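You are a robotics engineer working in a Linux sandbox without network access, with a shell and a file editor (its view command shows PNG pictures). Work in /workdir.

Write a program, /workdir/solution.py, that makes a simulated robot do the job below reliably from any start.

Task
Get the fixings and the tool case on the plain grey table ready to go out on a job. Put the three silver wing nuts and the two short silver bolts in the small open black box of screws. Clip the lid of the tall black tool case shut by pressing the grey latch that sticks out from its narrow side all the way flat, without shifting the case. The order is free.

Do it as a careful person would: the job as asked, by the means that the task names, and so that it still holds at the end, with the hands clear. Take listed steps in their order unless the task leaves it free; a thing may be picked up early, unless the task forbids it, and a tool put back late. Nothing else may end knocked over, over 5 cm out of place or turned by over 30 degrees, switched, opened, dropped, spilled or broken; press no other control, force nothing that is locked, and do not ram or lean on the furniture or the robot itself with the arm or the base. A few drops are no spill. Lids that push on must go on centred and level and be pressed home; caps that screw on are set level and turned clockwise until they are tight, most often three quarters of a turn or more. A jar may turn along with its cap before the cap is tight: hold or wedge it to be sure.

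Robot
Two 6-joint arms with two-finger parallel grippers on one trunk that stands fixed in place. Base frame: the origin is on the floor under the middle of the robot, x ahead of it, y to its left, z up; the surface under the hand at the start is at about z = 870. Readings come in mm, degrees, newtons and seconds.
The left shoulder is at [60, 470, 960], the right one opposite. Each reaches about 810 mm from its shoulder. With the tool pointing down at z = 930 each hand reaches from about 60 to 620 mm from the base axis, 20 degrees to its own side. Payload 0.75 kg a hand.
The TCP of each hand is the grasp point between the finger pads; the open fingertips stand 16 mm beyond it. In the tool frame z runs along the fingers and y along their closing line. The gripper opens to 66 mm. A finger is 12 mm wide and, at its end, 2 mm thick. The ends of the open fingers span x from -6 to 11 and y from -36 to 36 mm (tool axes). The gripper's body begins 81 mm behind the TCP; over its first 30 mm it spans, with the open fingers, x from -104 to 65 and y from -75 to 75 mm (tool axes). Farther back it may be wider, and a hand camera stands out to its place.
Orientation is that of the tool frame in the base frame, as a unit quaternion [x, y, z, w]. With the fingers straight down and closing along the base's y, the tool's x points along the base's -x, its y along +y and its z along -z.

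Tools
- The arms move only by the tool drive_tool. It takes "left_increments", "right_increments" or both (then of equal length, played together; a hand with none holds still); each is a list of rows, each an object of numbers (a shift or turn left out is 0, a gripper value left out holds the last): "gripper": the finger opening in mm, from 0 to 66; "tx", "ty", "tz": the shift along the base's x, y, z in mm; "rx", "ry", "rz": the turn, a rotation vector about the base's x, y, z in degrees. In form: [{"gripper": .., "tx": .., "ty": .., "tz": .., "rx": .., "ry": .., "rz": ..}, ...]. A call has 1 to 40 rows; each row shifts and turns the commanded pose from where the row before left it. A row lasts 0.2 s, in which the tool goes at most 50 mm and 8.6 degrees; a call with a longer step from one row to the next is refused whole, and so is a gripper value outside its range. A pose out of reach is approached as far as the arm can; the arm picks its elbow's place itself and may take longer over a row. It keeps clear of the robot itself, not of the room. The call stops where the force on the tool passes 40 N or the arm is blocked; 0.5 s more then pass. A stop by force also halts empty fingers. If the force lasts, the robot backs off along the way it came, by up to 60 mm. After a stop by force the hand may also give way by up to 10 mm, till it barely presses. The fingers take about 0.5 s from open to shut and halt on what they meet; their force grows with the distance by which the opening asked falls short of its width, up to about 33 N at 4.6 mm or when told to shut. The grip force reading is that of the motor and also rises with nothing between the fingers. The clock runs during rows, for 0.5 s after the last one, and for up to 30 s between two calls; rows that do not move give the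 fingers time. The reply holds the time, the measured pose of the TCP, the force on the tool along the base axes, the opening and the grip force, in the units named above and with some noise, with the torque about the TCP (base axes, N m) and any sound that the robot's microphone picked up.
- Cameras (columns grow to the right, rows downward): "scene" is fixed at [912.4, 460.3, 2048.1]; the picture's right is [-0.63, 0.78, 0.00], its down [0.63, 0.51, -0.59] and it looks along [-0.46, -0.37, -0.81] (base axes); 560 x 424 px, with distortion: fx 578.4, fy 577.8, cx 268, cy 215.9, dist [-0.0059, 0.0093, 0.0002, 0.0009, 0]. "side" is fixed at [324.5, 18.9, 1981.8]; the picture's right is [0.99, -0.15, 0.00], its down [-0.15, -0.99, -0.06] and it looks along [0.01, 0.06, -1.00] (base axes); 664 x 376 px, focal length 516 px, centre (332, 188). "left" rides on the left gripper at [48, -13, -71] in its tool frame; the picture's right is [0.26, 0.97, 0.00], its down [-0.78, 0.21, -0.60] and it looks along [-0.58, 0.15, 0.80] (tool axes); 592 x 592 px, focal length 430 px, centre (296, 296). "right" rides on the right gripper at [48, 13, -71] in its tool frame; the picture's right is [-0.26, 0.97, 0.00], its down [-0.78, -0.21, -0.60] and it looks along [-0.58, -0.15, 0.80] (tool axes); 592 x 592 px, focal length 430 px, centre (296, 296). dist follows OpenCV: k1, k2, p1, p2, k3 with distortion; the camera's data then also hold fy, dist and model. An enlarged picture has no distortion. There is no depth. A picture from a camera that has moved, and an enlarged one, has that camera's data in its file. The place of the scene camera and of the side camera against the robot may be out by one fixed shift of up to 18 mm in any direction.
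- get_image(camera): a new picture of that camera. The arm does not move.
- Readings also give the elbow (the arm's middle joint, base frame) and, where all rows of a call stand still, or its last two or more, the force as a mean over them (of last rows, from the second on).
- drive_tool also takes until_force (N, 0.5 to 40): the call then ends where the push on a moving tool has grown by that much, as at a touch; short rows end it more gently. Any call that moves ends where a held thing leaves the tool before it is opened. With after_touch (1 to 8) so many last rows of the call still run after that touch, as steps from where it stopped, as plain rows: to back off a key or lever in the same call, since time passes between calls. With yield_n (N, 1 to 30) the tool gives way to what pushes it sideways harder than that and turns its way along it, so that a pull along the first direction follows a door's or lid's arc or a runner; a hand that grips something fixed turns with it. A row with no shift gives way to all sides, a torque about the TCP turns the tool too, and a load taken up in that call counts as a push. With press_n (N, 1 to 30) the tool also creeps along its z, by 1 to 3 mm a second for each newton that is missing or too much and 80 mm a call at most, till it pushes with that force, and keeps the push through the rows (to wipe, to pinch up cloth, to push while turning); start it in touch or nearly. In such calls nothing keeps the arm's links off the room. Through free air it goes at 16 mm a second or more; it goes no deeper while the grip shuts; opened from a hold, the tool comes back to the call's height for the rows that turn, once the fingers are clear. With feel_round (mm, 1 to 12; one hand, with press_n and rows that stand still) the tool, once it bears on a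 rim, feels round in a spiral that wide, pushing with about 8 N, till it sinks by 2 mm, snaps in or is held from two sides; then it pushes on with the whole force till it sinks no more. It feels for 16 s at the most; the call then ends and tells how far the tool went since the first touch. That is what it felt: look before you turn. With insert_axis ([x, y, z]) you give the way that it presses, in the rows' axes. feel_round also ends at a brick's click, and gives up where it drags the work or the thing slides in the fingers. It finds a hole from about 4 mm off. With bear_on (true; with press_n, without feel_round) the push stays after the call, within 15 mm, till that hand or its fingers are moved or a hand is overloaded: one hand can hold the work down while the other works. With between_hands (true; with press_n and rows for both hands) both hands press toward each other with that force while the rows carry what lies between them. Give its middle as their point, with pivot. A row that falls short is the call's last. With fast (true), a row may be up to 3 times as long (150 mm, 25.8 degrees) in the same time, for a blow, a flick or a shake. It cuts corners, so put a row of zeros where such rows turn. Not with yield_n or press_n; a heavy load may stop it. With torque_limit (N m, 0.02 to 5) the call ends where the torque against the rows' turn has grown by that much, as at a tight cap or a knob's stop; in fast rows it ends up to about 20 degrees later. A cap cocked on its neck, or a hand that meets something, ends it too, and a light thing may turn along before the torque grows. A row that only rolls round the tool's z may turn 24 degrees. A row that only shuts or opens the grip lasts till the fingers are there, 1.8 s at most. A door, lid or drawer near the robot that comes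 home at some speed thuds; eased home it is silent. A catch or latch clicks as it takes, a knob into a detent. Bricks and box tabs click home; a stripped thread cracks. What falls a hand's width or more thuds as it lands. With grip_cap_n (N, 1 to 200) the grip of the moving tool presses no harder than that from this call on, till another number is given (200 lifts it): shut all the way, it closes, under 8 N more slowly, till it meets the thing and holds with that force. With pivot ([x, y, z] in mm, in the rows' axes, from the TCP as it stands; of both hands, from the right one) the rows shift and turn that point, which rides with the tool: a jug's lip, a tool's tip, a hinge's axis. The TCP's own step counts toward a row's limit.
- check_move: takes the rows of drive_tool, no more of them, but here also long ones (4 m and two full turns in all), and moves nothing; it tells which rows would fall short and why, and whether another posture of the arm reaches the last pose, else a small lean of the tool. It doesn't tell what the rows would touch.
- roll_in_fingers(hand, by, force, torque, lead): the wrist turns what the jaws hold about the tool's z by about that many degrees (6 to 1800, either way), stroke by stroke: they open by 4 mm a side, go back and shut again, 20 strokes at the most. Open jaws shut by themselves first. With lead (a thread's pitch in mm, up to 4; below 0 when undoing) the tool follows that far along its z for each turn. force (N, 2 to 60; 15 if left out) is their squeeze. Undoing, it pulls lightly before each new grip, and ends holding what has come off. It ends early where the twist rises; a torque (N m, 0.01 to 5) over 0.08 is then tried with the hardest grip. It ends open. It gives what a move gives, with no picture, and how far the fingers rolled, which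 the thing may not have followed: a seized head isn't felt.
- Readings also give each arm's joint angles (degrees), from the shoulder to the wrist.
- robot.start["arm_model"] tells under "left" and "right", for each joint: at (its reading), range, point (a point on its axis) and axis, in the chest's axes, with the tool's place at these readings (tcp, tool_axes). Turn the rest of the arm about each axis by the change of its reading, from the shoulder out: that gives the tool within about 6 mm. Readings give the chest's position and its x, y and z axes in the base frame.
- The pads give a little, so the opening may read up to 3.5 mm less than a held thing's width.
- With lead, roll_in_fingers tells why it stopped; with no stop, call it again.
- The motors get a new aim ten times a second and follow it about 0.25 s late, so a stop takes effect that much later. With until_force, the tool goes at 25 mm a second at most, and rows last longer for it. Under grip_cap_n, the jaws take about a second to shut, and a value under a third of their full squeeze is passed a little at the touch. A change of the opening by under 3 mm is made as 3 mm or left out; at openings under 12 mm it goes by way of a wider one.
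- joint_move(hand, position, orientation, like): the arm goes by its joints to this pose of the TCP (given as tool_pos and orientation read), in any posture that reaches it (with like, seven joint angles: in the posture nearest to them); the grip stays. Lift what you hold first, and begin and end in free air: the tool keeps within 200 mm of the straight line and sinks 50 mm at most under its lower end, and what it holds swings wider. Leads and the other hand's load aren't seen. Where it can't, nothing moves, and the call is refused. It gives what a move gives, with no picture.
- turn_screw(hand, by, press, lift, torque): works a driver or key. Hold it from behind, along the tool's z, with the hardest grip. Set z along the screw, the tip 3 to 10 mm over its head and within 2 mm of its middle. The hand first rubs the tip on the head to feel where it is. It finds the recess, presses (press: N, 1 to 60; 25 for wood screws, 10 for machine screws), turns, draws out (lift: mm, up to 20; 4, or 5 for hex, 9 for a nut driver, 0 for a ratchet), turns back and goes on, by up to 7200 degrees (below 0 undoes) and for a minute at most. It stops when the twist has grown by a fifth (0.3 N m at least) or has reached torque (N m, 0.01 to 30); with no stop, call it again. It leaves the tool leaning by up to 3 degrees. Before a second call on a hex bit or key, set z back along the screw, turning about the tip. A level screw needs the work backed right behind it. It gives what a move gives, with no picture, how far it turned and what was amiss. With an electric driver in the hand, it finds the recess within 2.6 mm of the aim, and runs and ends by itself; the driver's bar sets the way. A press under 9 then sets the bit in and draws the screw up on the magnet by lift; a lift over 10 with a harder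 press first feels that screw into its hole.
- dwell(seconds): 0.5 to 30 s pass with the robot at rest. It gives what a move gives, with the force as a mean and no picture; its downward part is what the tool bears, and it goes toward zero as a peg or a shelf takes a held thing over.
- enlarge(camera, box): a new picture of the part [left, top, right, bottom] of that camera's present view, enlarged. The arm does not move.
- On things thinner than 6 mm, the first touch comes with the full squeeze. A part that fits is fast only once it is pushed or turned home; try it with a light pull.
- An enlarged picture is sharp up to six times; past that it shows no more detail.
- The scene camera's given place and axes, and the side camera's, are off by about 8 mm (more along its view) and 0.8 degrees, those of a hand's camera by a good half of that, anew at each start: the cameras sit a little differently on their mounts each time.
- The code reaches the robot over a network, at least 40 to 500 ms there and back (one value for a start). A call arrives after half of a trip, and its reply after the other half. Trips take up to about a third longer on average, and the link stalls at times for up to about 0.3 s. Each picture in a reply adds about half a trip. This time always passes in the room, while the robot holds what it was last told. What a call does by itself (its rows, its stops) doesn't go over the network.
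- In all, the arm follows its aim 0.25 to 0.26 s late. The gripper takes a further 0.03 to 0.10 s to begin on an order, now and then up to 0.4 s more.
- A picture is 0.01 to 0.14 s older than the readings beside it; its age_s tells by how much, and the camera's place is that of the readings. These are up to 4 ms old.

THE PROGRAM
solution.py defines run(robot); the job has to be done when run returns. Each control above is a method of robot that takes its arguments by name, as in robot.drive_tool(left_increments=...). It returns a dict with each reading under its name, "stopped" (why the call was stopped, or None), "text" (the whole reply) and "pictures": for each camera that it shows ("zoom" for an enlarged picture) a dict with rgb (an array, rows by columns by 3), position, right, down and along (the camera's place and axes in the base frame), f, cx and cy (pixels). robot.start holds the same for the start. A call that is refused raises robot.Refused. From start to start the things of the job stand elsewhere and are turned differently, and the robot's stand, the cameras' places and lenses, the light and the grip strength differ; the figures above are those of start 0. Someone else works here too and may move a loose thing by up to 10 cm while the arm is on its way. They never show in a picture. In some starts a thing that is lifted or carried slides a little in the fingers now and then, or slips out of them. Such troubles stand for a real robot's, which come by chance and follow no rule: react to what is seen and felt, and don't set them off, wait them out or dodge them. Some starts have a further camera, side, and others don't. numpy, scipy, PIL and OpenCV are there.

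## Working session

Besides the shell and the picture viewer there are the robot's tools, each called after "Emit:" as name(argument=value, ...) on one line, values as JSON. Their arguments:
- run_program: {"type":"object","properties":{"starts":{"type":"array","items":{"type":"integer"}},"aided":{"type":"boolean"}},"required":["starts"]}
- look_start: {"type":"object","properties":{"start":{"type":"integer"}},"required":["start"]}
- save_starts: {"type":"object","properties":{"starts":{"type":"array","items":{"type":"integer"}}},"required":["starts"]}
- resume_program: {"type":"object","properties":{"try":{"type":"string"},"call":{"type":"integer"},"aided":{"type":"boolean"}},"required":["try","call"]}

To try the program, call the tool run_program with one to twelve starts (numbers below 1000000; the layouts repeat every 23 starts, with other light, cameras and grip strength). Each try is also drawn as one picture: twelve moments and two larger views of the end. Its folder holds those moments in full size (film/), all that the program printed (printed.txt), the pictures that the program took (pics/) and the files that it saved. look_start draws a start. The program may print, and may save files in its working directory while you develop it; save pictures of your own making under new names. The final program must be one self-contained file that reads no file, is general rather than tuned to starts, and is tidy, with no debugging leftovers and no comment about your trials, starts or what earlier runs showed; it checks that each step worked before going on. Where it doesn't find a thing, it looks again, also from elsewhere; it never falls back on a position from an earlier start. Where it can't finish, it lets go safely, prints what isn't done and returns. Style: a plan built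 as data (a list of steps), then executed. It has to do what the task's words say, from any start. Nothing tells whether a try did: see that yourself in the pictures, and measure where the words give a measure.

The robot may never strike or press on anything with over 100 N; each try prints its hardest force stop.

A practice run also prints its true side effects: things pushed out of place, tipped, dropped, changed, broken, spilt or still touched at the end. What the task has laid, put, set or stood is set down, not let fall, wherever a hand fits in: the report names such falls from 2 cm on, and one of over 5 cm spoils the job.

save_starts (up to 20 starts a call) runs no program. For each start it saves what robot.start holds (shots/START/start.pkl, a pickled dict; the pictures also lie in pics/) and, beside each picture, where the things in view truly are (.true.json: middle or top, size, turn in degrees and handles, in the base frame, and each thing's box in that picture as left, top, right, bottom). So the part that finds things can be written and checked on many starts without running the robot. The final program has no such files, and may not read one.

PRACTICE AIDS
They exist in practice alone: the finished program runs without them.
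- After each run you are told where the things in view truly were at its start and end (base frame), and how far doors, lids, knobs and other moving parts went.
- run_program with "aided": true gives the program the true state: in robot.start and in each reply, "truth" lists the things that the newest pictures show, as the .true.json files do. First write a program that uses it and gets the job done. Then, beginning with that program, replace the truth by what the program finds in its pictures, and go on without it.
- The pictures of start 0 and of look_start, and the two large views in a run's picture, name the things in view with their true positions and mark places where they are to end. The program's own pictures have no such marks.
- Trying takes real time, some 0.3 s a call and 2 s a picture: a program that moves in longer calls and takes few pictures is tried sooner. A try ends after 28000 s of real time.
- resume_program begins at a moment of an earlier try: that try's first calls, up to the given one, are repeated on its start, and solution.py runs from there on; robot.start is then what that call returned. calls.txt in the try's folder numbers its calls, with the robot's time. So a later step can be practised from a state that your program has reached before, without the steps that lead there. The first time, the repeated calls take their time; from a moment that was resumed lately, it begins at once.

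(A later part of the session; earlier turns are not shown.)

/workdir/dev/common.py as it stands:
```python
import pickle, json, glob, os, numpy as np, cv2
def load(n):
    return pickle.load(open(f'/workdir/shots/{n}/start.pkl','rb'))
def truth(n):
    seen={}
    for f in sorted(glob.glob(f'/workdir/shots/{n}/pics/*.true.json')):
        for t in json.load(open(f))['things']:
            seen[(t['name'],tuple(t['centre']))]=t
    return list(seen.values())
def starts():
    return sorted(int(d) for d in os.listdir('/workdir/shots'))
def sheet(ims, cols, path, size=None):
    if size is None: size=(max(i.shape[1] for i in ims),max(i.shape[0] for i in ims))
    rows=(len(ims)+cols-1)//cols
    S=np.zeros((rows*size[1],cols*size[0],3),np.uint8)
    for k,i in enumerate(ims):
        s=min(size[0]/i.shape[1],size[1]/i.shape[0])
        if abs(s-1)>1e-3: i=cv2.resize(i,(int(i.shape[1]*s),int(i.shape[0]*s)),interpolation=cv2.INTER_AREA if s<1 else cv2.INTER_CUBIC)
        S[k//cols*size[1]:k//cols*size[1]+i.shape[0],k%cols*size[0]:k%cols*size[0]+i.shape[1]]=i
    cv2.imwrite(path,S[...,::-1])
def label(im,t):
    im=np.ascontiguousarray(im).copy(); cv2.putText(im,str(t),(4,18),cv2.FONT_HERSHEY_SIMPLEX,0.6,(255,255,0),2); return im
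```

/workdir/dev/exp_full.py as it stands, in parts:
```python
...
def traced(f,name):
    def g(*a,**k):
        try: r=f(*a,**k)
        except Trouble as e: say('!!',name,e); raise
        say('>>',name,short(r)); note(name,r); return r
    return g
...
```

```bash
cd /workdir/runs/010_start0; ls; ls pics | wc -l; grep -n "" dbg.txt | sed -n 20,135p | cut -c1-220
```

```text
calls.txt
dbg.txt
film
film.png
log.pkl
pics
printed.txt
solution.py
216
20:  16 l t26 12  [314.3, 105.9, 1046.8] F [12.8, -18.4, 6.3] w 66.0 0.1  
21:  17 get_image {'camera': 'left'}
22:  18 l t28 6  [282.5, 163.3, 1095.9] F [0.4, -1.3, -8.6] w 66.0 0.1  
23:  19 get_image {'camera': 'left'}
24:  20 l t30 6  [353.9, 113.7, 1120.6] F [11.2, -14.6, 7.7] w 66.0 0.1  
25:  21 get_image {'camera': 'left'}
26:  22 l t33 9  [483.7, 158.8, 1081.6] F [-19.6, 6.5, -7.5] w 66.0 0.0  
27:  23 get_image {'camera': 'left'}
28:>> table_rise 1.9115846763438475
29:>> find_box thing [387.2 178.6] y86.3
30:>> find_parts [N[470.7 240.7] y154 s0.84, N[413.7 326.7] y136 s0.84, N[430.7  39.7] y152 s0.70, B[307.4 141.8] y170 s0.58, B[335.1 261.6] y187 s0.53, B[540.9 486. ] y91 s0.48, B[672.9 129. ] y34 s0.30, B[554.9 251.3] 
31:== STEP press the latch flat 0
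32:  24 l t55 6  [534.2, 100.3, 1074.8] F [20.0, -8.3, -0.9] w 0.0 23.8  
33:  25 l t57 6  [531.7, 50.3, 1087.2] F [-15.1, 11.4, -2.7] w 0.0 24.1  
34:    go [ 529.4   34.3 1071.9] err [-1.5  0.1  6. ] 
35:  26 l t59 10  [498.7, 43.3, 1075.7] F [18.1, -7.1, 0.2] w 0.0 24.1  
36:  27 l t62 9  [471.1, 13.4, 1081.5] F [-6.4, 10.6, -1.3] w 0.0 24.2  
37:  28 l t64 4  [465.9, -1.6, 1085.0] F [-12.7, 16.3, -1.7] w 0.0 24.2  
38:  29 l t65 6  [460.5, 52.2, 1081.8] F [15.3, -12.6, -0.4] w 0.0 24.3  
39:    go [ 461.9   42.7 1071.9] err [-5.5 -6.6  1.6] 
40:  30 l t69 15  [304.1, 55.2, 1135.9] F [2.0, -0.9, -8.0] w 65.7 0.0  
41:  31 get_image {'camera': 'left'}
42:  32 l t73 13  [471.8, 157.6, 1094.8] F [-15.9, 4.9, -6.7] w 65.7 0.0  
43:  33 get_image {'camera': 'left'}
44:>> measure_latch case [ 461.5 -191.7  871.9] y90.7 o-3.1
45:== STEP put part 1 of 5 in the box 0
46:>> plan_grasp way [470.7 240.7 871.9] h-186 t  0 l  0
47:  34 l t77 13  [478.4, 237.3, 978.1] F [1.5, -0.2, 4.1] w 33.6 0.0  
48:  35 get_image {'camera': 'left'}
49:>> find_parts [N[471.7 241.2] y154 s0.95]
50:  36 l t79 4  [475.8, 237.9, 937.1] F [1.3, -0.1, 5.8] w 33.6 0.0  
51:    go [471.7 241.2 928.9] err [-2.   1.1 -8.1] 
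52:  37 l t81 5  [475.3, 236.6, 906.3] F [1.8, -1.8, 6.7] w 33.6 0.0  
53:    go [471.7 241.2 897.9] err [-2.7 -0.3 -7.9] 
54:  38 l t84 9 {'until_force': 8.0} [475.3, 237.1, 887.2] F [-6.3, 3.8, -1.7] w 33.6 0.1 stopped in row 9 (left hand): the force on the tool changed by as much as was asked; the commanded pose now lies on the row's line
55:    ease [471.7 241.2 871.9] err [-2.7  0.2 -1. ] short -0.6
56:  39 l t85 2  [475.7, 236.8, 887.2] F [7.7, -4.2, 2.4] w 12.9 33.1  
57:  40 l t88 10  [479.4, 235.5, 979.4] F [-0.9, -0.3, -9.0] w 12.9 33.4  
58:    go [471.7 241.2 956.9] err [ 2.1 -1.7  5.9] 
59:>> plan_release way [385.8 156.7 881.8] h-184 t  0 l  8
60:  41 l t90 3  [423.9, 163.5, 999.5] F [18.6, -13.1, 3.1] w 12.9 32.8  
61:  42 get_image {'camera': 'left'}
62:>> find_box thing [399.9 180.2] y9.7
63:== TROUBLE the box is no longer where it was seen
64:  43 l t93 4  [475.8, 234.4, 976.9] F [-16.7, 9.0, -4.3] w 12.9 32.9  
65:  44 l t94 3  [478.1, 238.8, 950.2] F [2.5, -2.1, 5.7] w 12.9 33.5  
66:    go [471.7 241.2 933.9] err [ 0.6  1.6 -0.2] 
67:  45 l t99 19 {'until_force': 8.0} [476.0, 239.4, 886.8] F [3.9, -0.8, 9.5] w 12.9 33.1  
68:    ease [471.7 241.2 872.9] err [-1.6  2.4 -2.5] short -2.5
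69:  46 l t100 2  [476.6, 241.7, 886.9] F [-0.6, 1.6, 10.1] w 33.3 0.0  
70:  47 l t103 9  [474.5, 238.2, 965.5] F [1.0, 0.6, -8.1] w 33.9 0.1  
71:    go [471.7 241.2 956.9] err [-3.2  1.  -7.9] 
72:== STEP put part 1 of 5 in the box 1
73:  48 l t106 11  [375.6, 476.7, 1167.6] F [13.8, -1.7, 8.9] w 66.0 0.1  
74:  49 get_image {'camera': 'left'}
75:  50 l t108 7  [329.9, 273.6, 1159.1] F [-6.9, 10.9, -11.0] w 66.0 0.1  
76:  51 get_image {'camera': 'left'}
77:  52 l t110 5  [452.3, 288.4, 1130.8] F [-17.4, 9.6, -13.7] w 66.0 0.1  
78:  53 get_image {'camera': 'left'}
79:  54 l t113 6  [368.0, 332.1, 1121.7] F [15.4, -8.4, 6.7] w 66.0 0.1  
80:  55 get_image {'camera': 'left'}
81:  56 l t117 16  [384.7, 164.2, 1108.6] F [-16.1, 10.7, -10.0] w 66.0 0.0  
82:  57 get_image {'camera': 'left'}
83:  58 l t119 4  [347.8, 81.9, 1163.4] F [-17.1, 15.9, -14.4] w 66.0 0.1  
84:  59 get_image {'camera': 'left'}
85:  60 l t122 11  [330.4, 72.2, 1090.1] F [-6.5, 10.8, -4.4] w 66.0 0.1  
86:  61 get_image {'camera': 'left'}
87:  62 l t125 6  [269.4, 141.0, 1095.6] F [12.0, -17.7, 9.2] w 66.0 0.1  
88:  63 get_image {'camera': 'left'}
89:>> find_box thing [387.3 178.7] y86.0
90:>> find_parts [N[471.5 243.8] y156 s0.83, N[413.5 326.8] y136 s0.81, N[430.5  39.8] y152 s0.74, B[306.3 141.8] y171 s0.56, B[334.8 261.2] y189 s0.51, B[687.  219.7] y108 s0.49, B[544.1 489. ] y109 s0.36, B[223.6 383.9
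91:>> plan_grasp way [471.8 243.8 872.3] h  -4 t  4 l  0
92:  64 l t136 9  [472.3, 238.7, 972.7] F [1.5, -1.3, 6.2] w 33.9 0.0  
93:  65 get_image {'camera': 'left'}
94:>> find_parts [N[471.  243.3] y156 s0.93]
95:  66 l t138 3  [475.4, 241.2, 943.2] F [0.2, -1.0, 6.0] w 33.9 0.0  
96:    go [467.3 243.5 929.3] err [-2.7  2.5 -3.3] 
97:  67 l t140 6  [478.4, 239.9, 912.1] F [0.8, -2.5, 6.8] w 33.9 0.0  
98:    go [469.5 243.4 898.3] err [-1.9  1.4 -3.3] 
99:  68 l t142 9 {'until_force': 8.0} [480.5, 240.8, 888.2] F [-10.7, 6.1, -3.8] w 33.9 0.1 stopped in row 9 (left hand): the force on the tool changed by as much as was asked; the commanded pose now lies on the row's li
100:    ease [471.3 243.3 872.3] err [-1.7  2.2 -1.2] short -0.8
101:  69 l t144 2  [480.8, 240.6, 888.2] F [0.8, -0.5, 1.9] w 12.9 33.3  
102:  70 l t146 10  [478.7, 238.8, 979.1] F [1.6, -0.3, -8.8] w 12.9 33.0  
103:    go [465.4 243.7 957.3] err [ 2.9 -0.3  4.4] 
104:>> plan_release way [387.3 178.7 881.8] h  -4 t  0 l  0
105:  71 l t148 5  [370.6, 172.2, 999.9] F [13.5, -12.6, 1.6] w 12.9 33.3  
106:  72 get_image {'camera': 'left'}
107:>> find_box thing [344.9 192.5] y100.2
108:  73 l t152 4  [395.2, 172.8, 984.9] F [-13.1, 12.0, -5.4] w 12.9 33.2  
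109:    go [387.3 178.7 966.8] err [-2.8  0.4  1.5] 
110:  74 l t154 6  [398.1, 172.2, 955.3] F [1.1, -1.6, 5.8] w 12.9 33.0  
111:    go [387.3 178.7 937.8] err [ 0.1 -0.1  0.9] 
112:  75 l t156 9 {'until_force': 8.0} [398.8, 171.7, 927.7] F [1.4, -1.4, 5.4] w 12.9 32.9  
113:  76 l t158 4 {'until_force': 8.0} [397.5, 173.1, 924.1] F [1.8, -1.7, -0.8] w 12.9 33.6 stopped in row 4 (left hand): the force on the tool changed by as much as was asked; the commanded pose now lies on the row's l
114:    ease [387.3 178.7 909.8] err [-0.5  0.9 -2.2] short -2.2
115:  77 l t161 13 {'until_force': 8.0} [397.4, 171.7, 891.8] F [2.3, -1.3, 6.6] w 12.9 32.8  
116:    ease [387.3 178.7 881.8] err [-0.8 -0.5 -6.4] short -6.4
117:  78 l t163 2  [397.5, 171.5, 890.9] F [0.8, -0.2, 5.2] w 22.8 0.0  
118:  79 l t165 9  [397.3, 172.5, 974.1] F [0.5, -1.5, -8.8] w 22.8 0.1  
119:    go [387.3 178.7 966.8] err [-0.9  0.2 -9.1] 
120:== STEP put part 2 of 5 in the box 0
121:>> plan_grasp way [413.7 326.6 872.3] h -44 t  4 l  0
122:  80 l t168 8  [419.4, 324.8, 978.8] F [15.7, -6.6, 1.7] w 33.9 0.0  
123:  81 get_image {'camera': 'left'}
124:>> find_parts [N[413.  327.3] y136 s0.90]
125:  82 l t170 4  [420.9, 325.6, 947.3] F [1.0, -0.5, 7.0] w 33.9 0.0  
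126:    go [410.4 329.9 929.3] err [-0.3 -0.1  0.5] 
127:  83 l t172 6  [423.1, 324.3, 915.7] F [2.3, 1.4, 7.2] w 33.9 0.0  
128:    go [411.9 328.3 898.3] err [ 0.4  0.3 -0. ] 
129:  84 l t174 9 {'until_force': 8.0} [423.3, 322.4, 887.7] F [-1.0, 2.4, 8.0] w 33.9 0.0  
130:    ease [413.2 327.1 872.3] err [-0.8 -0.2 -1.9] short -1.9
131:  85 l t176 2  [423.1, 322.0, 887.7] F [-1.4, 1.3, 9.7] w 11.7 32.9  
132:  86 l t178 9  [420.6, 325.2, 970.5] F [0.1, -1.9, -9.4] w 11.7 33.2  
133:    go [409.  331.2 957.3] err [ 0.8 -1.6 -4.2] 
134:>> plan_release way [387.3 178.7 881.8] h  -4 t  0 l  0
135:  87 l t181 8  [367.0, 176.2, 996.4] F [-11.9, 11.8, -6.7] w 11.7 33.5  
```

View /workdir/runs/010_start0/film.png

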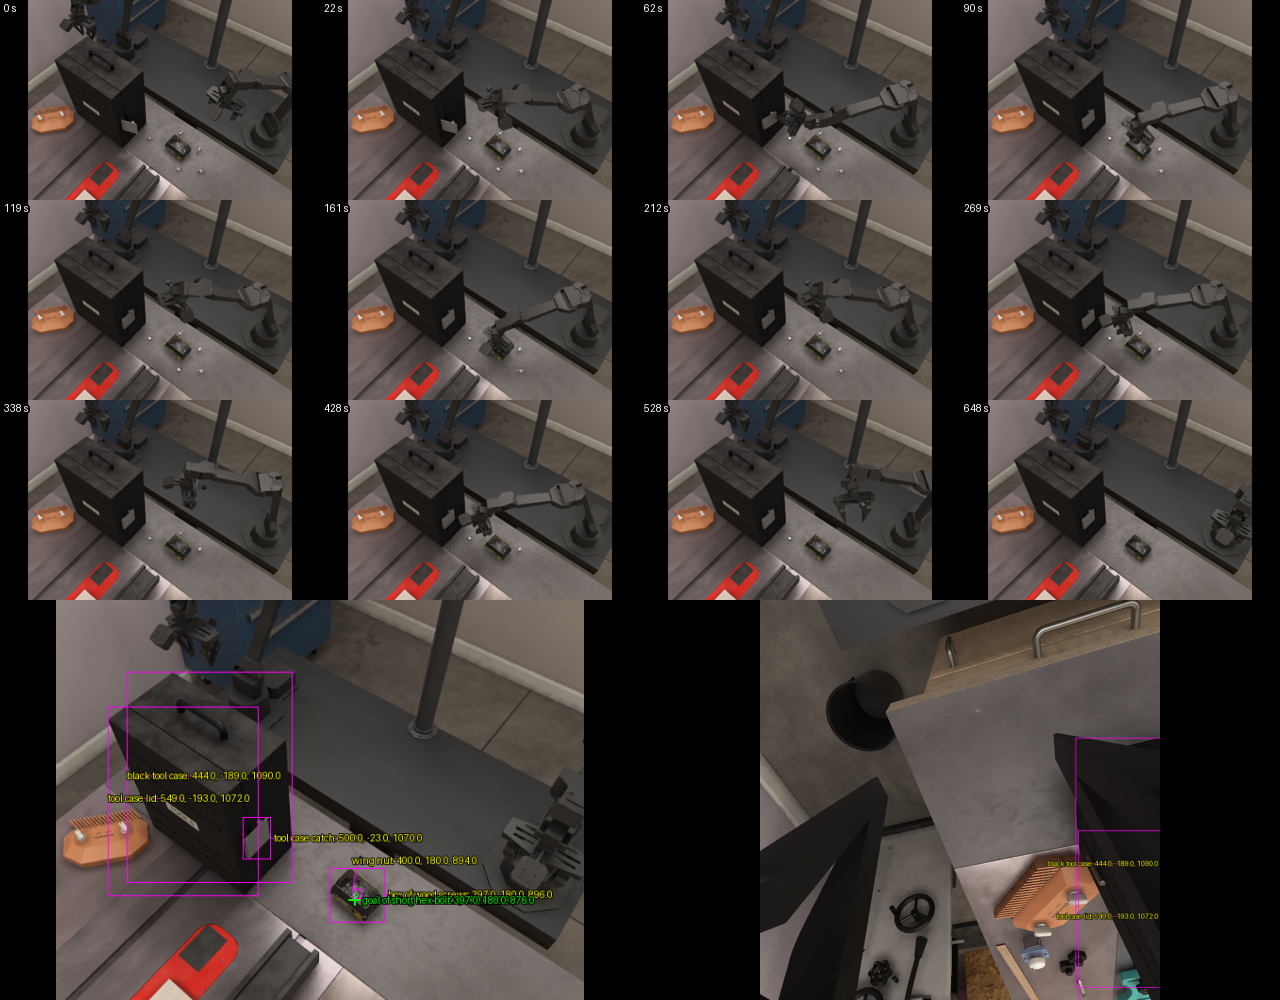

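```bash
cd /workdir/runs/010_start0; grep -n "" dbg.txt | sed -n '135,600p' | grep -v -e get_image -e "w 66.0" -e "w 65" | cut -c1-170 | sed 's/stopped in row \([0-9]*\).*/STOP\1/' | sed -n '1,400p' | awk 'NR>28' | head -120
```

```text
182:>> find_box thing [346.5 192.5] y98.0
183:  119 l t245 3  [399.6, 170.1, 988.6] F [-14.8, 11.9, -4.9] w 11.4 33.1  
184:    go [387.3 178.7 966.8] err [ 1.8 -2.3  5.1] 
185:  120 l t247 6  [400.0, 170.5, 957.7] F [0.8, -2.4, 7.1] w 11.4 33.0  
186:    go [387.3 178.7 937.8] err [ 2.1 -2.   3.2] 
187:  121 l t250 9 {'until_force': 8.0} [398.2, 172.3, 926.7] F [0.2, -2.6, 6.4] w 11.4 33.3  
188:    ease [387.3 178.7 909.8] err [ 0.2 -0.   0.3] short 0.3
189:  122 l t252 9 {'until_force': 8.0} [397.7, 173.6, 903.2] F [-7.9, 5.9, -2.0] w 11.4 32.5 STOP9
190:  123 l t254 2 {'until_force': 8.0} [398.2, 173.1, 903.2] F [2.0, -0.3, 3.5] w 11.4 32.6  
191:    ease [387.3 178.7 881.8] err [0.1 0.9 4.9] short 4.9
192:  124 l t255 2  [398.3, 172.9, 902.9] F [-0.3, 0.4, 3.4] w 21.6 0.1  
193:  125 l t257 9  [399.2, 170.8, 984.4] F [0.8, -0.2, -9.8] w 21.6 0.1  
194:    go [387.3 178.7 966.8] err [ 1.2 -1.5  1. ] 
195:== STEP put part 3 of 5 in the box 0
196:>> plan_grasp way [430.6  39.7 876.1] h -30 t 16 l -8
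197:  126 l t259 4  [421.4, 59.7, 986.6] F [-12.3, 13.7, -2.8] w 34.5 0.1  
199:>> find_parts [N[429.5  39.3] y152 s0.90]
200:  128 l t261 4  [426.1, 47.6, 953.9] F [3.0, -1.3, 7.2] w 34.5 0.1  
201:    go [419.1  54.2 933.1] err [ 0.7 -3.   1.5] 
202:  129 l t263 6  [431.3, 41.2, 918.5] F [3.0, -2.0, 6.7] w 34.5 0.0  
203:    go [424.8  46.1 902.1] err [ 0.1 -1.  -2.8] 
204:  130 l t265 9 {'until_force': 8.0} [430.7, 40.7, 910.3] F [-3.8, 3.3, -3.8] w 34.5 0.2 STOP3
205:  131 l t266 6 {'until_force': 8.0} [432.2, 39.3, 911.2] F [0.3, 0.9, -0.8] w 34.5 0.0 STOP5
206:    ease [429.6  39.2 876.1] err [-3.8  4.  15.9] short 16.8
207:== TROUBLE the fingers did not get down to the table
208:  132 l t269 9  [421.1, 63.2, 981.5] F [1.9, -2.4, -7.9] w 34.5 0.1  
209:    go [413.9  61.6 961.1] err [0.7 5.4 1.1] 
210:== STEP put part 3 of 5 in the box 1
227:>> find_box thing [387.2 178.8] y86.2
228:>> find_parts [N[430.5  39.8] y152 s0.74, B[334.6 261.2] y188 s0.57, B[306.4 141.8] y172 s0.54, B[542.  487.9] y97 s0.49, B[677.9 220.3] y108 s0.47, B[685.6 -56.1] y1
229:>> plan_grasp way [430.6  39.7 876.1] h -30 t 16 l -8
230:  149 l t303 7  [417.3, 60.7, 980.1] F [1.6, -1.8, 6.8] w 33.9 0.0  
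232:>> find_parts [N[429.   39.3] y152 s0.90]
233:  151 l t305 3  [424.1, 50.7, 949.0] F [-6.8, 7.8, 2.1] w 33.9 0.0  
234:    go [418.6  54.2 933.1] err [-0.8  0.4 -3.4] 
235:  152 l t307 6  [430.6, 42.7, 918.9] F [-12.9, 14.7, -0.8] w 33.9 0.0  
236:    go [424.3  46.1 902.1] err [-0.1  0.6 -2.4] 
237:  153 l t309 10 {'until_force': 8.0} [433.0, 40.0, 905.8] F [-1.9, 1.7, -3.3] w 33.9 0.0 STOP6
238:  154 l t310 4 {'until_force': 8.0} [433.8, 37.9, 904.6] F [-0.1, -1.6, -0.9] w 33.9 0.0 STOP4
239:  155 l t312 3 {'until_force': 8.0} [433.8, 37.9, 904.5] F [0.0, 0.1, -0.1] w 33.9 0.1 STOP2
240:    ease [429.1  39.2 876.1] err [-1.7  2.5  9.2] short 9.6
241:== TROUBLE the fingers did not get down to the table
242:  156 l t314 9  [418.3, 61.3, 980.1] F [-0.5, -0.3, -8.6] w 33.9 0.1  
243:    go [413.4  61.6 961.1] err [-1.5  3.7 -0.3] 
244:== STEP put part 3 of 5 in the box 2
261:>> find_box thing [387.3 178.7] y86.1
262:>> find_parts [N[430.5  39.8] y152 s0.75, B[306.4 141.5] y170 s0.57, B[681.2 220.1] y109 s0.53, B[334.2 261.2] y187 s0.51, B[542.7 487. ] y101 s0.34, B[685.5 -56.4] y
263:>> plan_grasp way [307.2 141.4 873.6] h-190 t-16 l  0
264:  173 l t350 17  [278.4, 138.9, 972.8] F [8.0, -14.7, 0.6] w 33.9 0.0  
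266:>> find_parts [B[304.4 140.9] y167 s0.56]
267:  175 l t352 4  [284.4, 136.4, 945.0] F [-0.5, -1.6, 6.5] w 33.9 0.0  
268:    go [289.1 143.5 930.6] err [-1.5  0.8 -2.1] 
269:  176 l t354 6  [294.2, 136.1, 915.4] F [-0.4, -2.2, 6.5] w 33.9 0.0  
270:    go [297.9 142.  899.6] err [-0.3  2.  -0.6] 
271:  177 l t357 10 {'until_force': 8.0} [300.1, 134.6, 889.0] F [-2.0, 0.7, 13.4] w 33.6 0.1  
272:    ease [305.2 140.7 873.6] err [-1.7  1.8 -1. ] short -0.2
273:  178 l t358 2  [299.8, 133.0, 888.9] F [-5.4, 3.6, 8.3] w 4.8 33.0  
274:  179 l t360 9  [277.6, 140.4, 968.7] F [1.2, -0.9, -9.6] w 4.8 33.0  
275:    go [281.2 144.8 958.6] err [-0.4  3.6 -6.4] 
276:>> plan_release way [388.4 194.7 887.3] h -94 t  0 l  0
277:  180 l t364 13  [397.5, 215.2, 1001.0] F [-12.1, 9.0, -5.9] w 4.8 32.9  
279:>> find_box None
280:  182 l t367 3  [397.4, 186.2, 991.8] F [-12.4, 11.7, -4.2] w 4.8 33.0  
281:    go [388.4 194.7 972.3] err [1.4 0.4 2.9] 
282:  183 l t369 6  [398.1, 183.8, 962.9] F [1.6, -0.9, 8.1] w 4.8 33.0  
283:    go [388.4 194.7 943.3] err [ 2.3 -2.   2.8] 
284:  184 l t372 9 {'until_force': 8.0} [396.0, 184.1, 932.1] F [2.0, -1.0, 6.0] w 4.8 33.2  
285:    ease [388.4 194.7 915.3] err [ 0.1 -1.6  0.1] short 0.3
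286:  185 l t374 9 {'until_force': 8.0} [396.0, 184.7, 920.9] F [-8.4, 6.7, -3.6] w 4.8 32.6 STOP6
287:  186 l t376 6 {'until_force': 8.0} [397.2, 186.2, 912.2] F [-1.8, -0.1, 5.0] w 4.8 33.2  
288:  187 l t377 3 {'until_force': 8.0} [396.9, 185.7, 904.0] F [2.0, -0.6, 7.0] w 4.8 32.4  
289:    ease [388.4 194.7 887.3] err [0.9 0.2 0.2] short 0.2
290:  188 l t378 2  [396.8, 185.6, 903.3] F [2.7, -1.4, 6.2] w 16.8 0.2  
291:  189 l t381 10  [395.9, 184.5, 984.5] F [-0.4, -1.2, -9.0] w 16.8 0.0  
292:    go [388.4 194.7 972.3] err [-0.1 -1.2 -4.4] 
293:== STEP put part 4 of 5 in the box 0
294:>> plan_grasp way [431.2  39.2 874. ] h-218 t-20 l  0
295:  190 l t385 16  [405.4, 57.5, 980.5] F [-9.4, 12.9, -2.1] w 33.6 0.1  
297:>> find_parts [N[430.   39.8] y154 s0.91]
298:  192 l t387 3  [414.9, 47.8, 954.3] F [0.9, -1.0, 6.3] w 33.6 0.0  
299:    go [414.4  52.  931. ] err [ 1.5 -2.1  5.8] 
300:  193 l t390 8  [422.4, 43.2, 914.6] F [-1.2, -0.4, 6.0] w 33.6 0.0  
301:    go [423.3  45.1 900. ] err [ 0.1  0.3 -2.8] 
302:  194 l t391 9 {'until_force': 8.0} [424.0, 44.0, 906.8] F [3.1, -4.0, -0.6] w 33.6 0.1 STOP3
303:  195 l t392 6 {'until_force': 8.0} [424.2, 43.7, 906.9] F [-2.1, 1.7, -0.8] w 33.6 0.1 STOP3
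304:    ease [430.7  39.2 874. ] err [-5.9  6.6 15.5] short 17.6
305:== TROUBLE the fingers did not get down to the table
306:  196 l t395 9  [407.7, 58.2, 977.3] F [3.2, -2.9, -8.0] w 33.6 0.0  
307:    go [406.4  58.3 959. ] err [2.1 2.  0.8] 
308:== STEP put part 4 of 5 in the box 1
325:>> find_box thing [387.4 178.7] y86.1
326:>> find_parts [N[430.5  39.8] y152 s0.74, B[692.9 222.4] y106 s0.67, B[334.9 261. ] y188 s0.58, B[685.3 -56.1] y1 s0.40, B[542.8 488.9] y102 s0.31, B[541.2 242.6] y90
327:>> plan_grasp way [430.6  39.7 876.1] h -30 t 16 l -8
328:  213 l t428 7  [418.4, 58.0, 977.7] F [-1.1, 0.3, 5.3] w 33.6 0.0  
330:>> find_parts [N[429.5  38.8] y154 s0.90]
331:  215 l t430 3  [426.3, 49.9, 951.2] F [1.1, -2.4, 6.7] w 33.6 0.1  
332:    go [419.1  53.7 933.1] err [ 0.9  0.  -1.2] 
333:  216 l t432 6  [431.3, 43.9, 917.7] F [-4.1, 5.8, 3.7] w 33.6 0.1  
334:    go [424.8  45.6 902.1] err [ 0.1  2.3 -3.6] 
335:  217 l t434 9 {'until_force': 8.0} [431.5, 41.0, 907.5] F [1.0, -1.1, -1.9] w 33.6 0.0 STOP5
336:  218 l t436 6 {'until_force': 8.0} [433.0, 37.8, 907.7] F [4.4, -4.3, 0.0] w 33.6 0.1 STOP6
337:  219 l t437 4 {'until_force': 8.0} [433.3, 38.1, 907.3] F [5.0, -7.5, 1.4] w 33.6 0.1 STOP4
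338:    ease [429.6  38.7 876.1] err [-2.6  3.1 11.9] short 12.5
339:== TROUBLE the fingers did not get down to the table
340:  220 l t439 9  [420.1, 62.7, 979.9] F [-0.6, -1.9, -8.9] w 33.6 0.1  
341:    go [413.9  61.1 961.1] err [-0.2  5.7 -0.5] 
342:== STEP put part 4 of 5 in the box 2
359:>> find_box thing [387.3 178.6] y86.2
360:>> find_parts [N[430.5  39.8] y152 s0.74, B[334.8 261.2] y188 s0.56, B[682.8 220.3] y111 s0.52, B[685.  -56.1] y0 s0.35, B[542.4 223.8] y98 s0.30, B[542.8 487.2] y100
361:>> plan_grasp way [335.6 261.2 874. ] h-182 t-20 l  0
362:  237 l t475 16  [300.2, 255.1, 976.6] F [7.8, -11.2, 0.9] w 33.6 0.1  
364:>> find_parts [B[333.9 262.1] y10 s0.62]
365:  239 l t477 4  [312.4, 256.0, 947.2] F [0.0, -1.0, 8.1] w 33.6 0.1  
366:    go [314. 263. 931.] err [ 1.1  0.8 -0.4] 
367:  240 l t479 6  [322.2, 255.8, 915.9] F [-0.2, -1.4, 7.7] w 33.6 0.0  
368:    go [325.3 262.5 900. ] err [ 0.   1.4 -0.5] 
369:  241 l t482 9 {'until_force': 8.0} [330.2, 255.5, 889.0] F [-0.7, -1.6, 7.5] w 33.6 0.0  
370:    ease [334.8 262.1 874. ] err [-1.2  1.7 -1.3] short -0.6
371:  242 l t483 2  [330.4, 255.2, 888.7] F [-0.6, -1.9, 7.9] w 8.7 32.7  
372:  243 l t486 9  [300.2, 257.9, 973.8] F [2.8, -1.0, -10.7] w 8.4 33.0  
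```

```bash
cd /workdir/runs/010_start0; grep -m1 "stopped in row" dbg.txt | cut -c100-600; ls pics | head -8; grep -B1 ">> find_box" dbg.txt | grep -A1 get_image | cut -c1-80 | head -60; tail -32 dbg.txt | cut -c1-200 | grep -v get_image
```

```text
ow 9 (left hand): the force on the tool changed by as much as was asked; the commanded pose now lies on the row's line, as far along as the tool got ["stopped in row 9 (left hand): the force on the tool changed by as much as was asked; the commanded pose now lies on the row's line, as far along as the tool got"]
000_left.json
000_left.png
000_right.json
000_right.png
000_scene.json
000_scene.png
000_side.json
000_side.png
  42 get_image {'camera': 'left'}
>> find_box thing [399.9 180.2] y9.7
--
  63 get_image {'camera': 'left'}
>> find_box thing [387.3 178.7] y86.0
--
  72 get_image {'camera': 'left'}
>> find_box thing [344.9 192.5] y100.2
--
  88 get_image {'camera': 'left'}
>> find_box thing [342.5 192.2] y105.8
--
  109 get_image {'camera': 'left'}
>> find_box thing [387.3 178.7] y86.1
--
  118 get_image {'camera': 'left'}
>> find_box thing [346.5 192.5] y98.0
--
  148 get_image {'camera': 'left'}
>> find_box thing [387.2 178.8] y86.2
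--
  172 get_image {'camera': 'left'}
>> find_box thing [387.3 178.7] y86.1
--
  181 get_image {'camera': 'left'}
>> find_box None
--
  212 get_image {'camera': 'left'}
>> find_box thing [387.4 178.7] y86.1
--
  236 get_image {'camera': 'left'}
>> find_box thing [387.3 178.6] y86.2
--
  245 get_image {'camera': 'left'}
>> find_box thing [386.2 177.9] y86.7
--
  276 get_image {'camera': 'left'}
>> find_box thing [387.3 178.7] y86.2
--
  285 get_image {'camera': 'left'}
>> find_box thing [393.1 159.7] y174.3
--
  307 get_image {'camera': 'left'}
>> find_box thing [387.3 178.8] y86.2
--
  323 get_image {'camera': 'left'}
>> find_box thing [387.4 178.7] y86.1
  302 l t600 4  [350.4, 82.9, 1161.0] F [-17.8, 14.7, -16.1] w 65.4 0.1  
  304 l t604 11  [330.3, 74.6, 1091.1] F [-0.4, 1.1, 3.0] w 65.4 0.1  
  306 l t606 6  [269.5, 141.7, 1099.5] F [11.6, -17.8, 8.6] w 65.4 0.1  
>> find_box thing [387.3 178.8] y86.2
>> find_parts [B[543.  489.4] y102 s0.48, B[684.7 220. ] y111 s0.47, B[685.  -56.4] y2 s0.34, B[225.4 381. ] y21 s0.33, B[541.1 242.8] y90 s0.28, B[542.3 225.8] y98 s0.26, B[545.2 136.8] y103 s0.25]
!! plan_grasp the hand finds no way in
== TROUBLE the hand finds no way in
== STEP see that no part is left on the table 1
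  308 l t618 16  [372.8, 481.1, 1159.7] F [13.5, -1.8, 10.6] w 65.4 0.0  
  310 l t620 7  [330.2, 275.3, 1158.5] F [-7.0, 11.9, -10.7] w 65.4 0.0  
  312 l t622 5  [452.1, 286.2, 1135.4] F [-17.9, 10.5, -15.5] w 65.4 0.1  
  314 l t625 6  [368.1, 329.3, 1123.3] F [16.8, -8.6, 8.2] w 65.4 0.0  
  316 l t629 16  [382.8, 166.2, 1108.4] F [-15.7, 11.6, -9.0] w 65.4 0.1  
  318 l t631 4  [349.6, 81.9, 1159.7] F [-15.9, 15.6, -15.3] w 65.4 0.0  
  320 l t635 11  [331.2, 74.3, 1090.9] F [-12.7, 20.0, -12.4] w 65.4 0.0  
  322 l t637 6  [269.0, 140.3, 1097.8] F [11.7, -18.3, 8.7] w 65.4 0.1  
>> find_box thing [387.4 178.7] y86.1
>> find_parts [B[692.  221.2] y106 s0.64, B[544.2 489.7] y110 s0.41, B[684.3 -56.1] y1 s0.37, B[224.6 389.7] y149 s0.30, B[541.7 212. ] y91 s0.29, B[589.7 388.9] y152 s0.28, B[686.8  55.9] y191 s0.26,
== STEP draw the hand back 0
  324 l t648 11  [258.0, 469.4, 1134.6] F [9.9, -1.5, 9.5] w 65.4 0.0  
```

```bash
cd /workdir/dev; ls ../runs/010_start0/pics | grep -E "^0?(42|72|88|118|181|245|285|35|150)_" ; python3 - <<'E'
from common import *
ims=[]
for n in (42,72,88,181,245,285,35,150):
    f=glob.glob(f'/workdir/runs/010_start0/pics/{n:03d}_left.png')
    ims.append(label(cv2.imread(f[0])[...,::-1],n))
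sheet(ims,4,'/workdir/view/a.png',(400,400))
E
```

```text
245_left.json
245_left.pngTraceback (most recent call last):
  File "<stdin>", line 5, in <module>
IndexError: list index out of range
```

View /workdir/view/a.png

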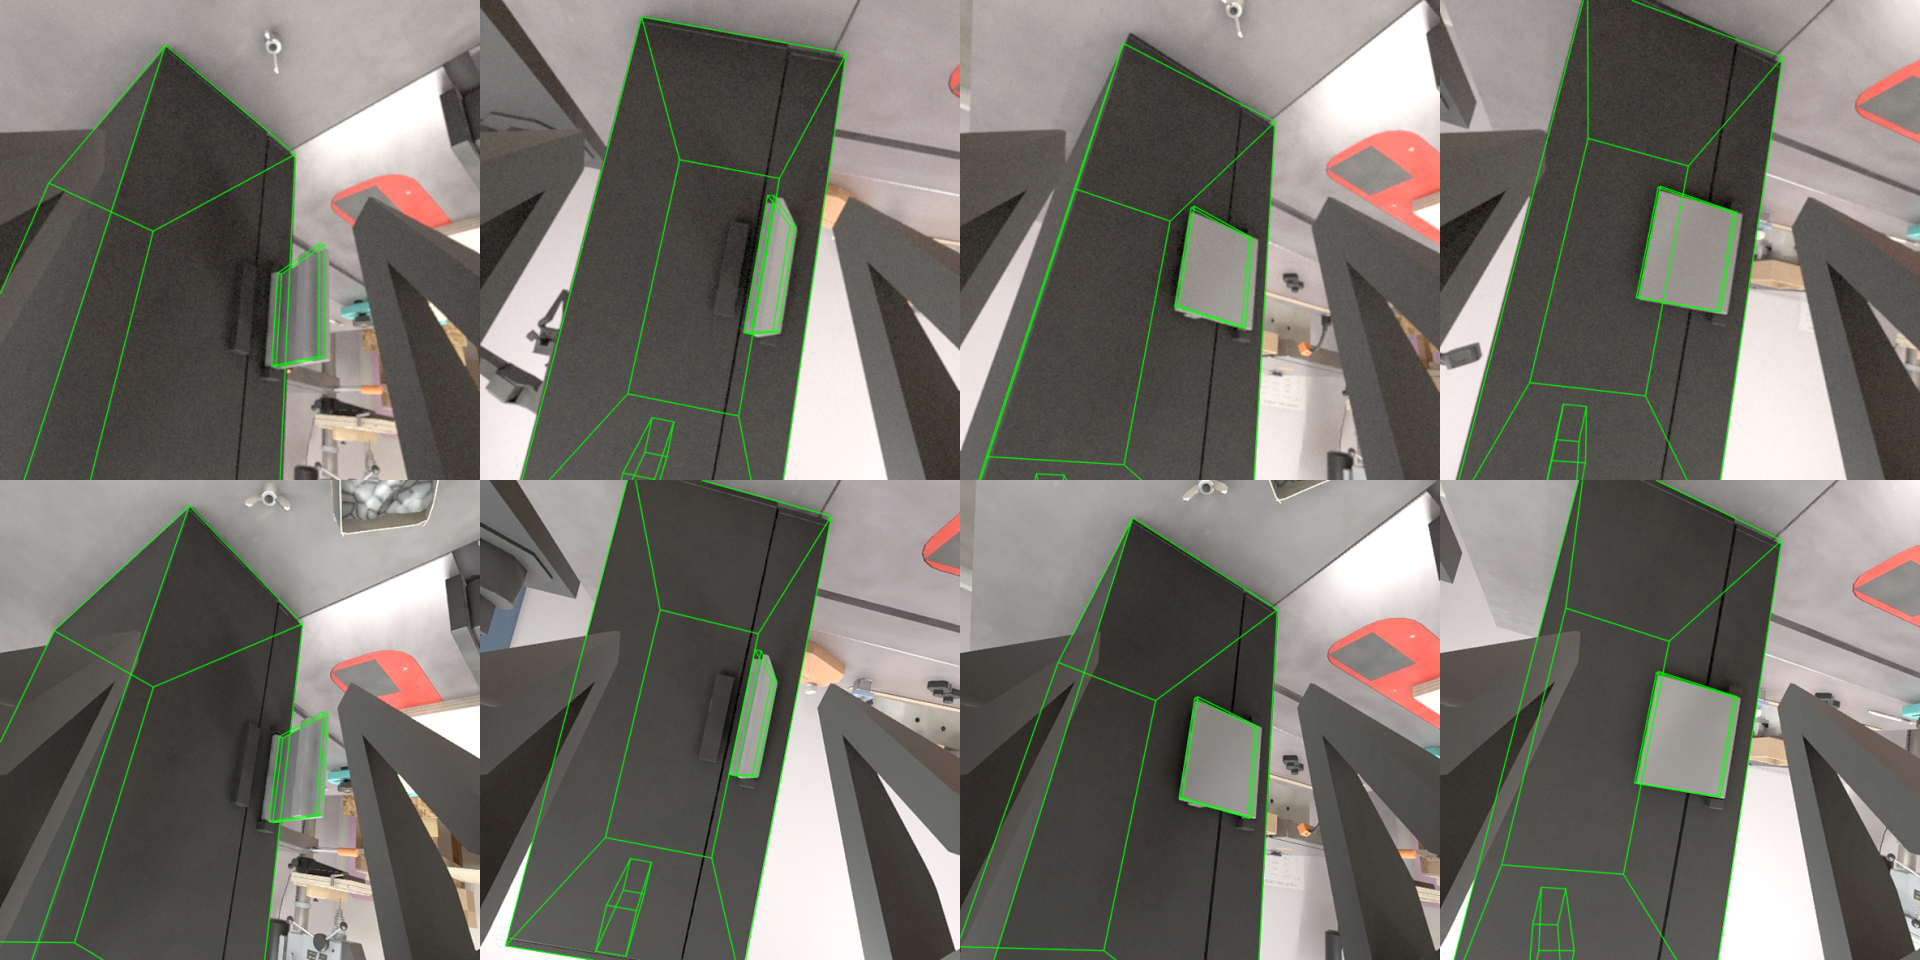

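```bash
cd /workdir/dev; ls ../runs/010_start0/pics | grep png | tr '\n' ' ' | cut -c1-700; echo; head -5 ../runs/010_start0/calls.txt; python3 - <<'E'
from common import *
ims=[]
for n in (42,72,88,181,245,285,35,150):
    f=glob.glob(f'/workdir/runs/010_start0/pics/{n-1:03d}_left.png')+glob.glob(f'/workdir/runs/010_start0/pics/{n:03d}_left.png')+glob.glob(f'/workdir/runs/010_start0/pics/{n+1:03d}_left.png')
    print(n,f)
E
```

```text
000_left.png 000_right.png 000_scene.png 000_side.png 001_scene.png 006_left.png 008_left.png 010_left.png 013_left.png 015_left.png 018_left.png 020_left.png 023_left.png 025_left.png 028_left.png 039_left.png 041_left.png 044_left.png 053_left.png 062_left.png 064_left.png 066_left.png 069_left.png 071_left.png 074_left.png 076_left.png 078_left.png 081_left.png 089_left.png 100_left.png 109_left.png 117_left.png 119_left.png 122_left.png 124_left.png 126_left.png 128_left.png 131_left.png 133_left.png 136_left.png 144_left.png 154_left.png 162_left.png 164_left.png 166_left.png 168_left.png 171_left.png 173_left.png 175_left.png 177_left.png 180_left.png 189_left.png 191_left.png 193_left

1 0.2 s get_image
2 2.9 s drive_tool
3 3.8 s drive_tool
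4 8.9 s drive_tool
5 9.2 s get_image
42 ['/workdir/runs/010_start0/pics/041_left.png']
72 ['/workdir/runs/010_start0/pics/071_left.png']
88 ['/workdir/runs/010_start0/pics/089_left.png']
181 ['/workdir/runs/010_start0/pics/180_left.png']
245 ['/workdir/runs/010_start0/pics/245_left.png']
285 []
35 []
150 []
```

```bash
cd /workdir/dev; sed -i "s/say('>>',name,short(r)); note(name,r); return r/say('>>',name,short(r)); return r/" exp_full.py; cat >> common.py <<'E'
def call_pics(run):
    "call number in dbg.txt -> picture"
    calls=[int(l.split()[0]) for l in open(f'/workdir/runs/{run}/dbg.txt') if 'get_image' in l and l.split()[0].isdigit()]
    files=[f for f in sorted(glob.glob(f'/workdir/runs/{run}/pics/*.png'),key=lambda f:int(os.path.basename(f).split('_')[0])) if not os.path.basename(f).startswith('000')]
    return dict(zip(calls,files))
def show(run,calls,cols=4,size=400):
    P=call_pics(run); sheet([label(cv2.imread(P[n])[...,::-1],n) for n in calls],cols,'/workdir/view/a.png',(size,size))
E
python3 -c "
from common import *
show('010_start0',(42,72,88,181,245,285,35,150))"
```

```text
(no output)
```

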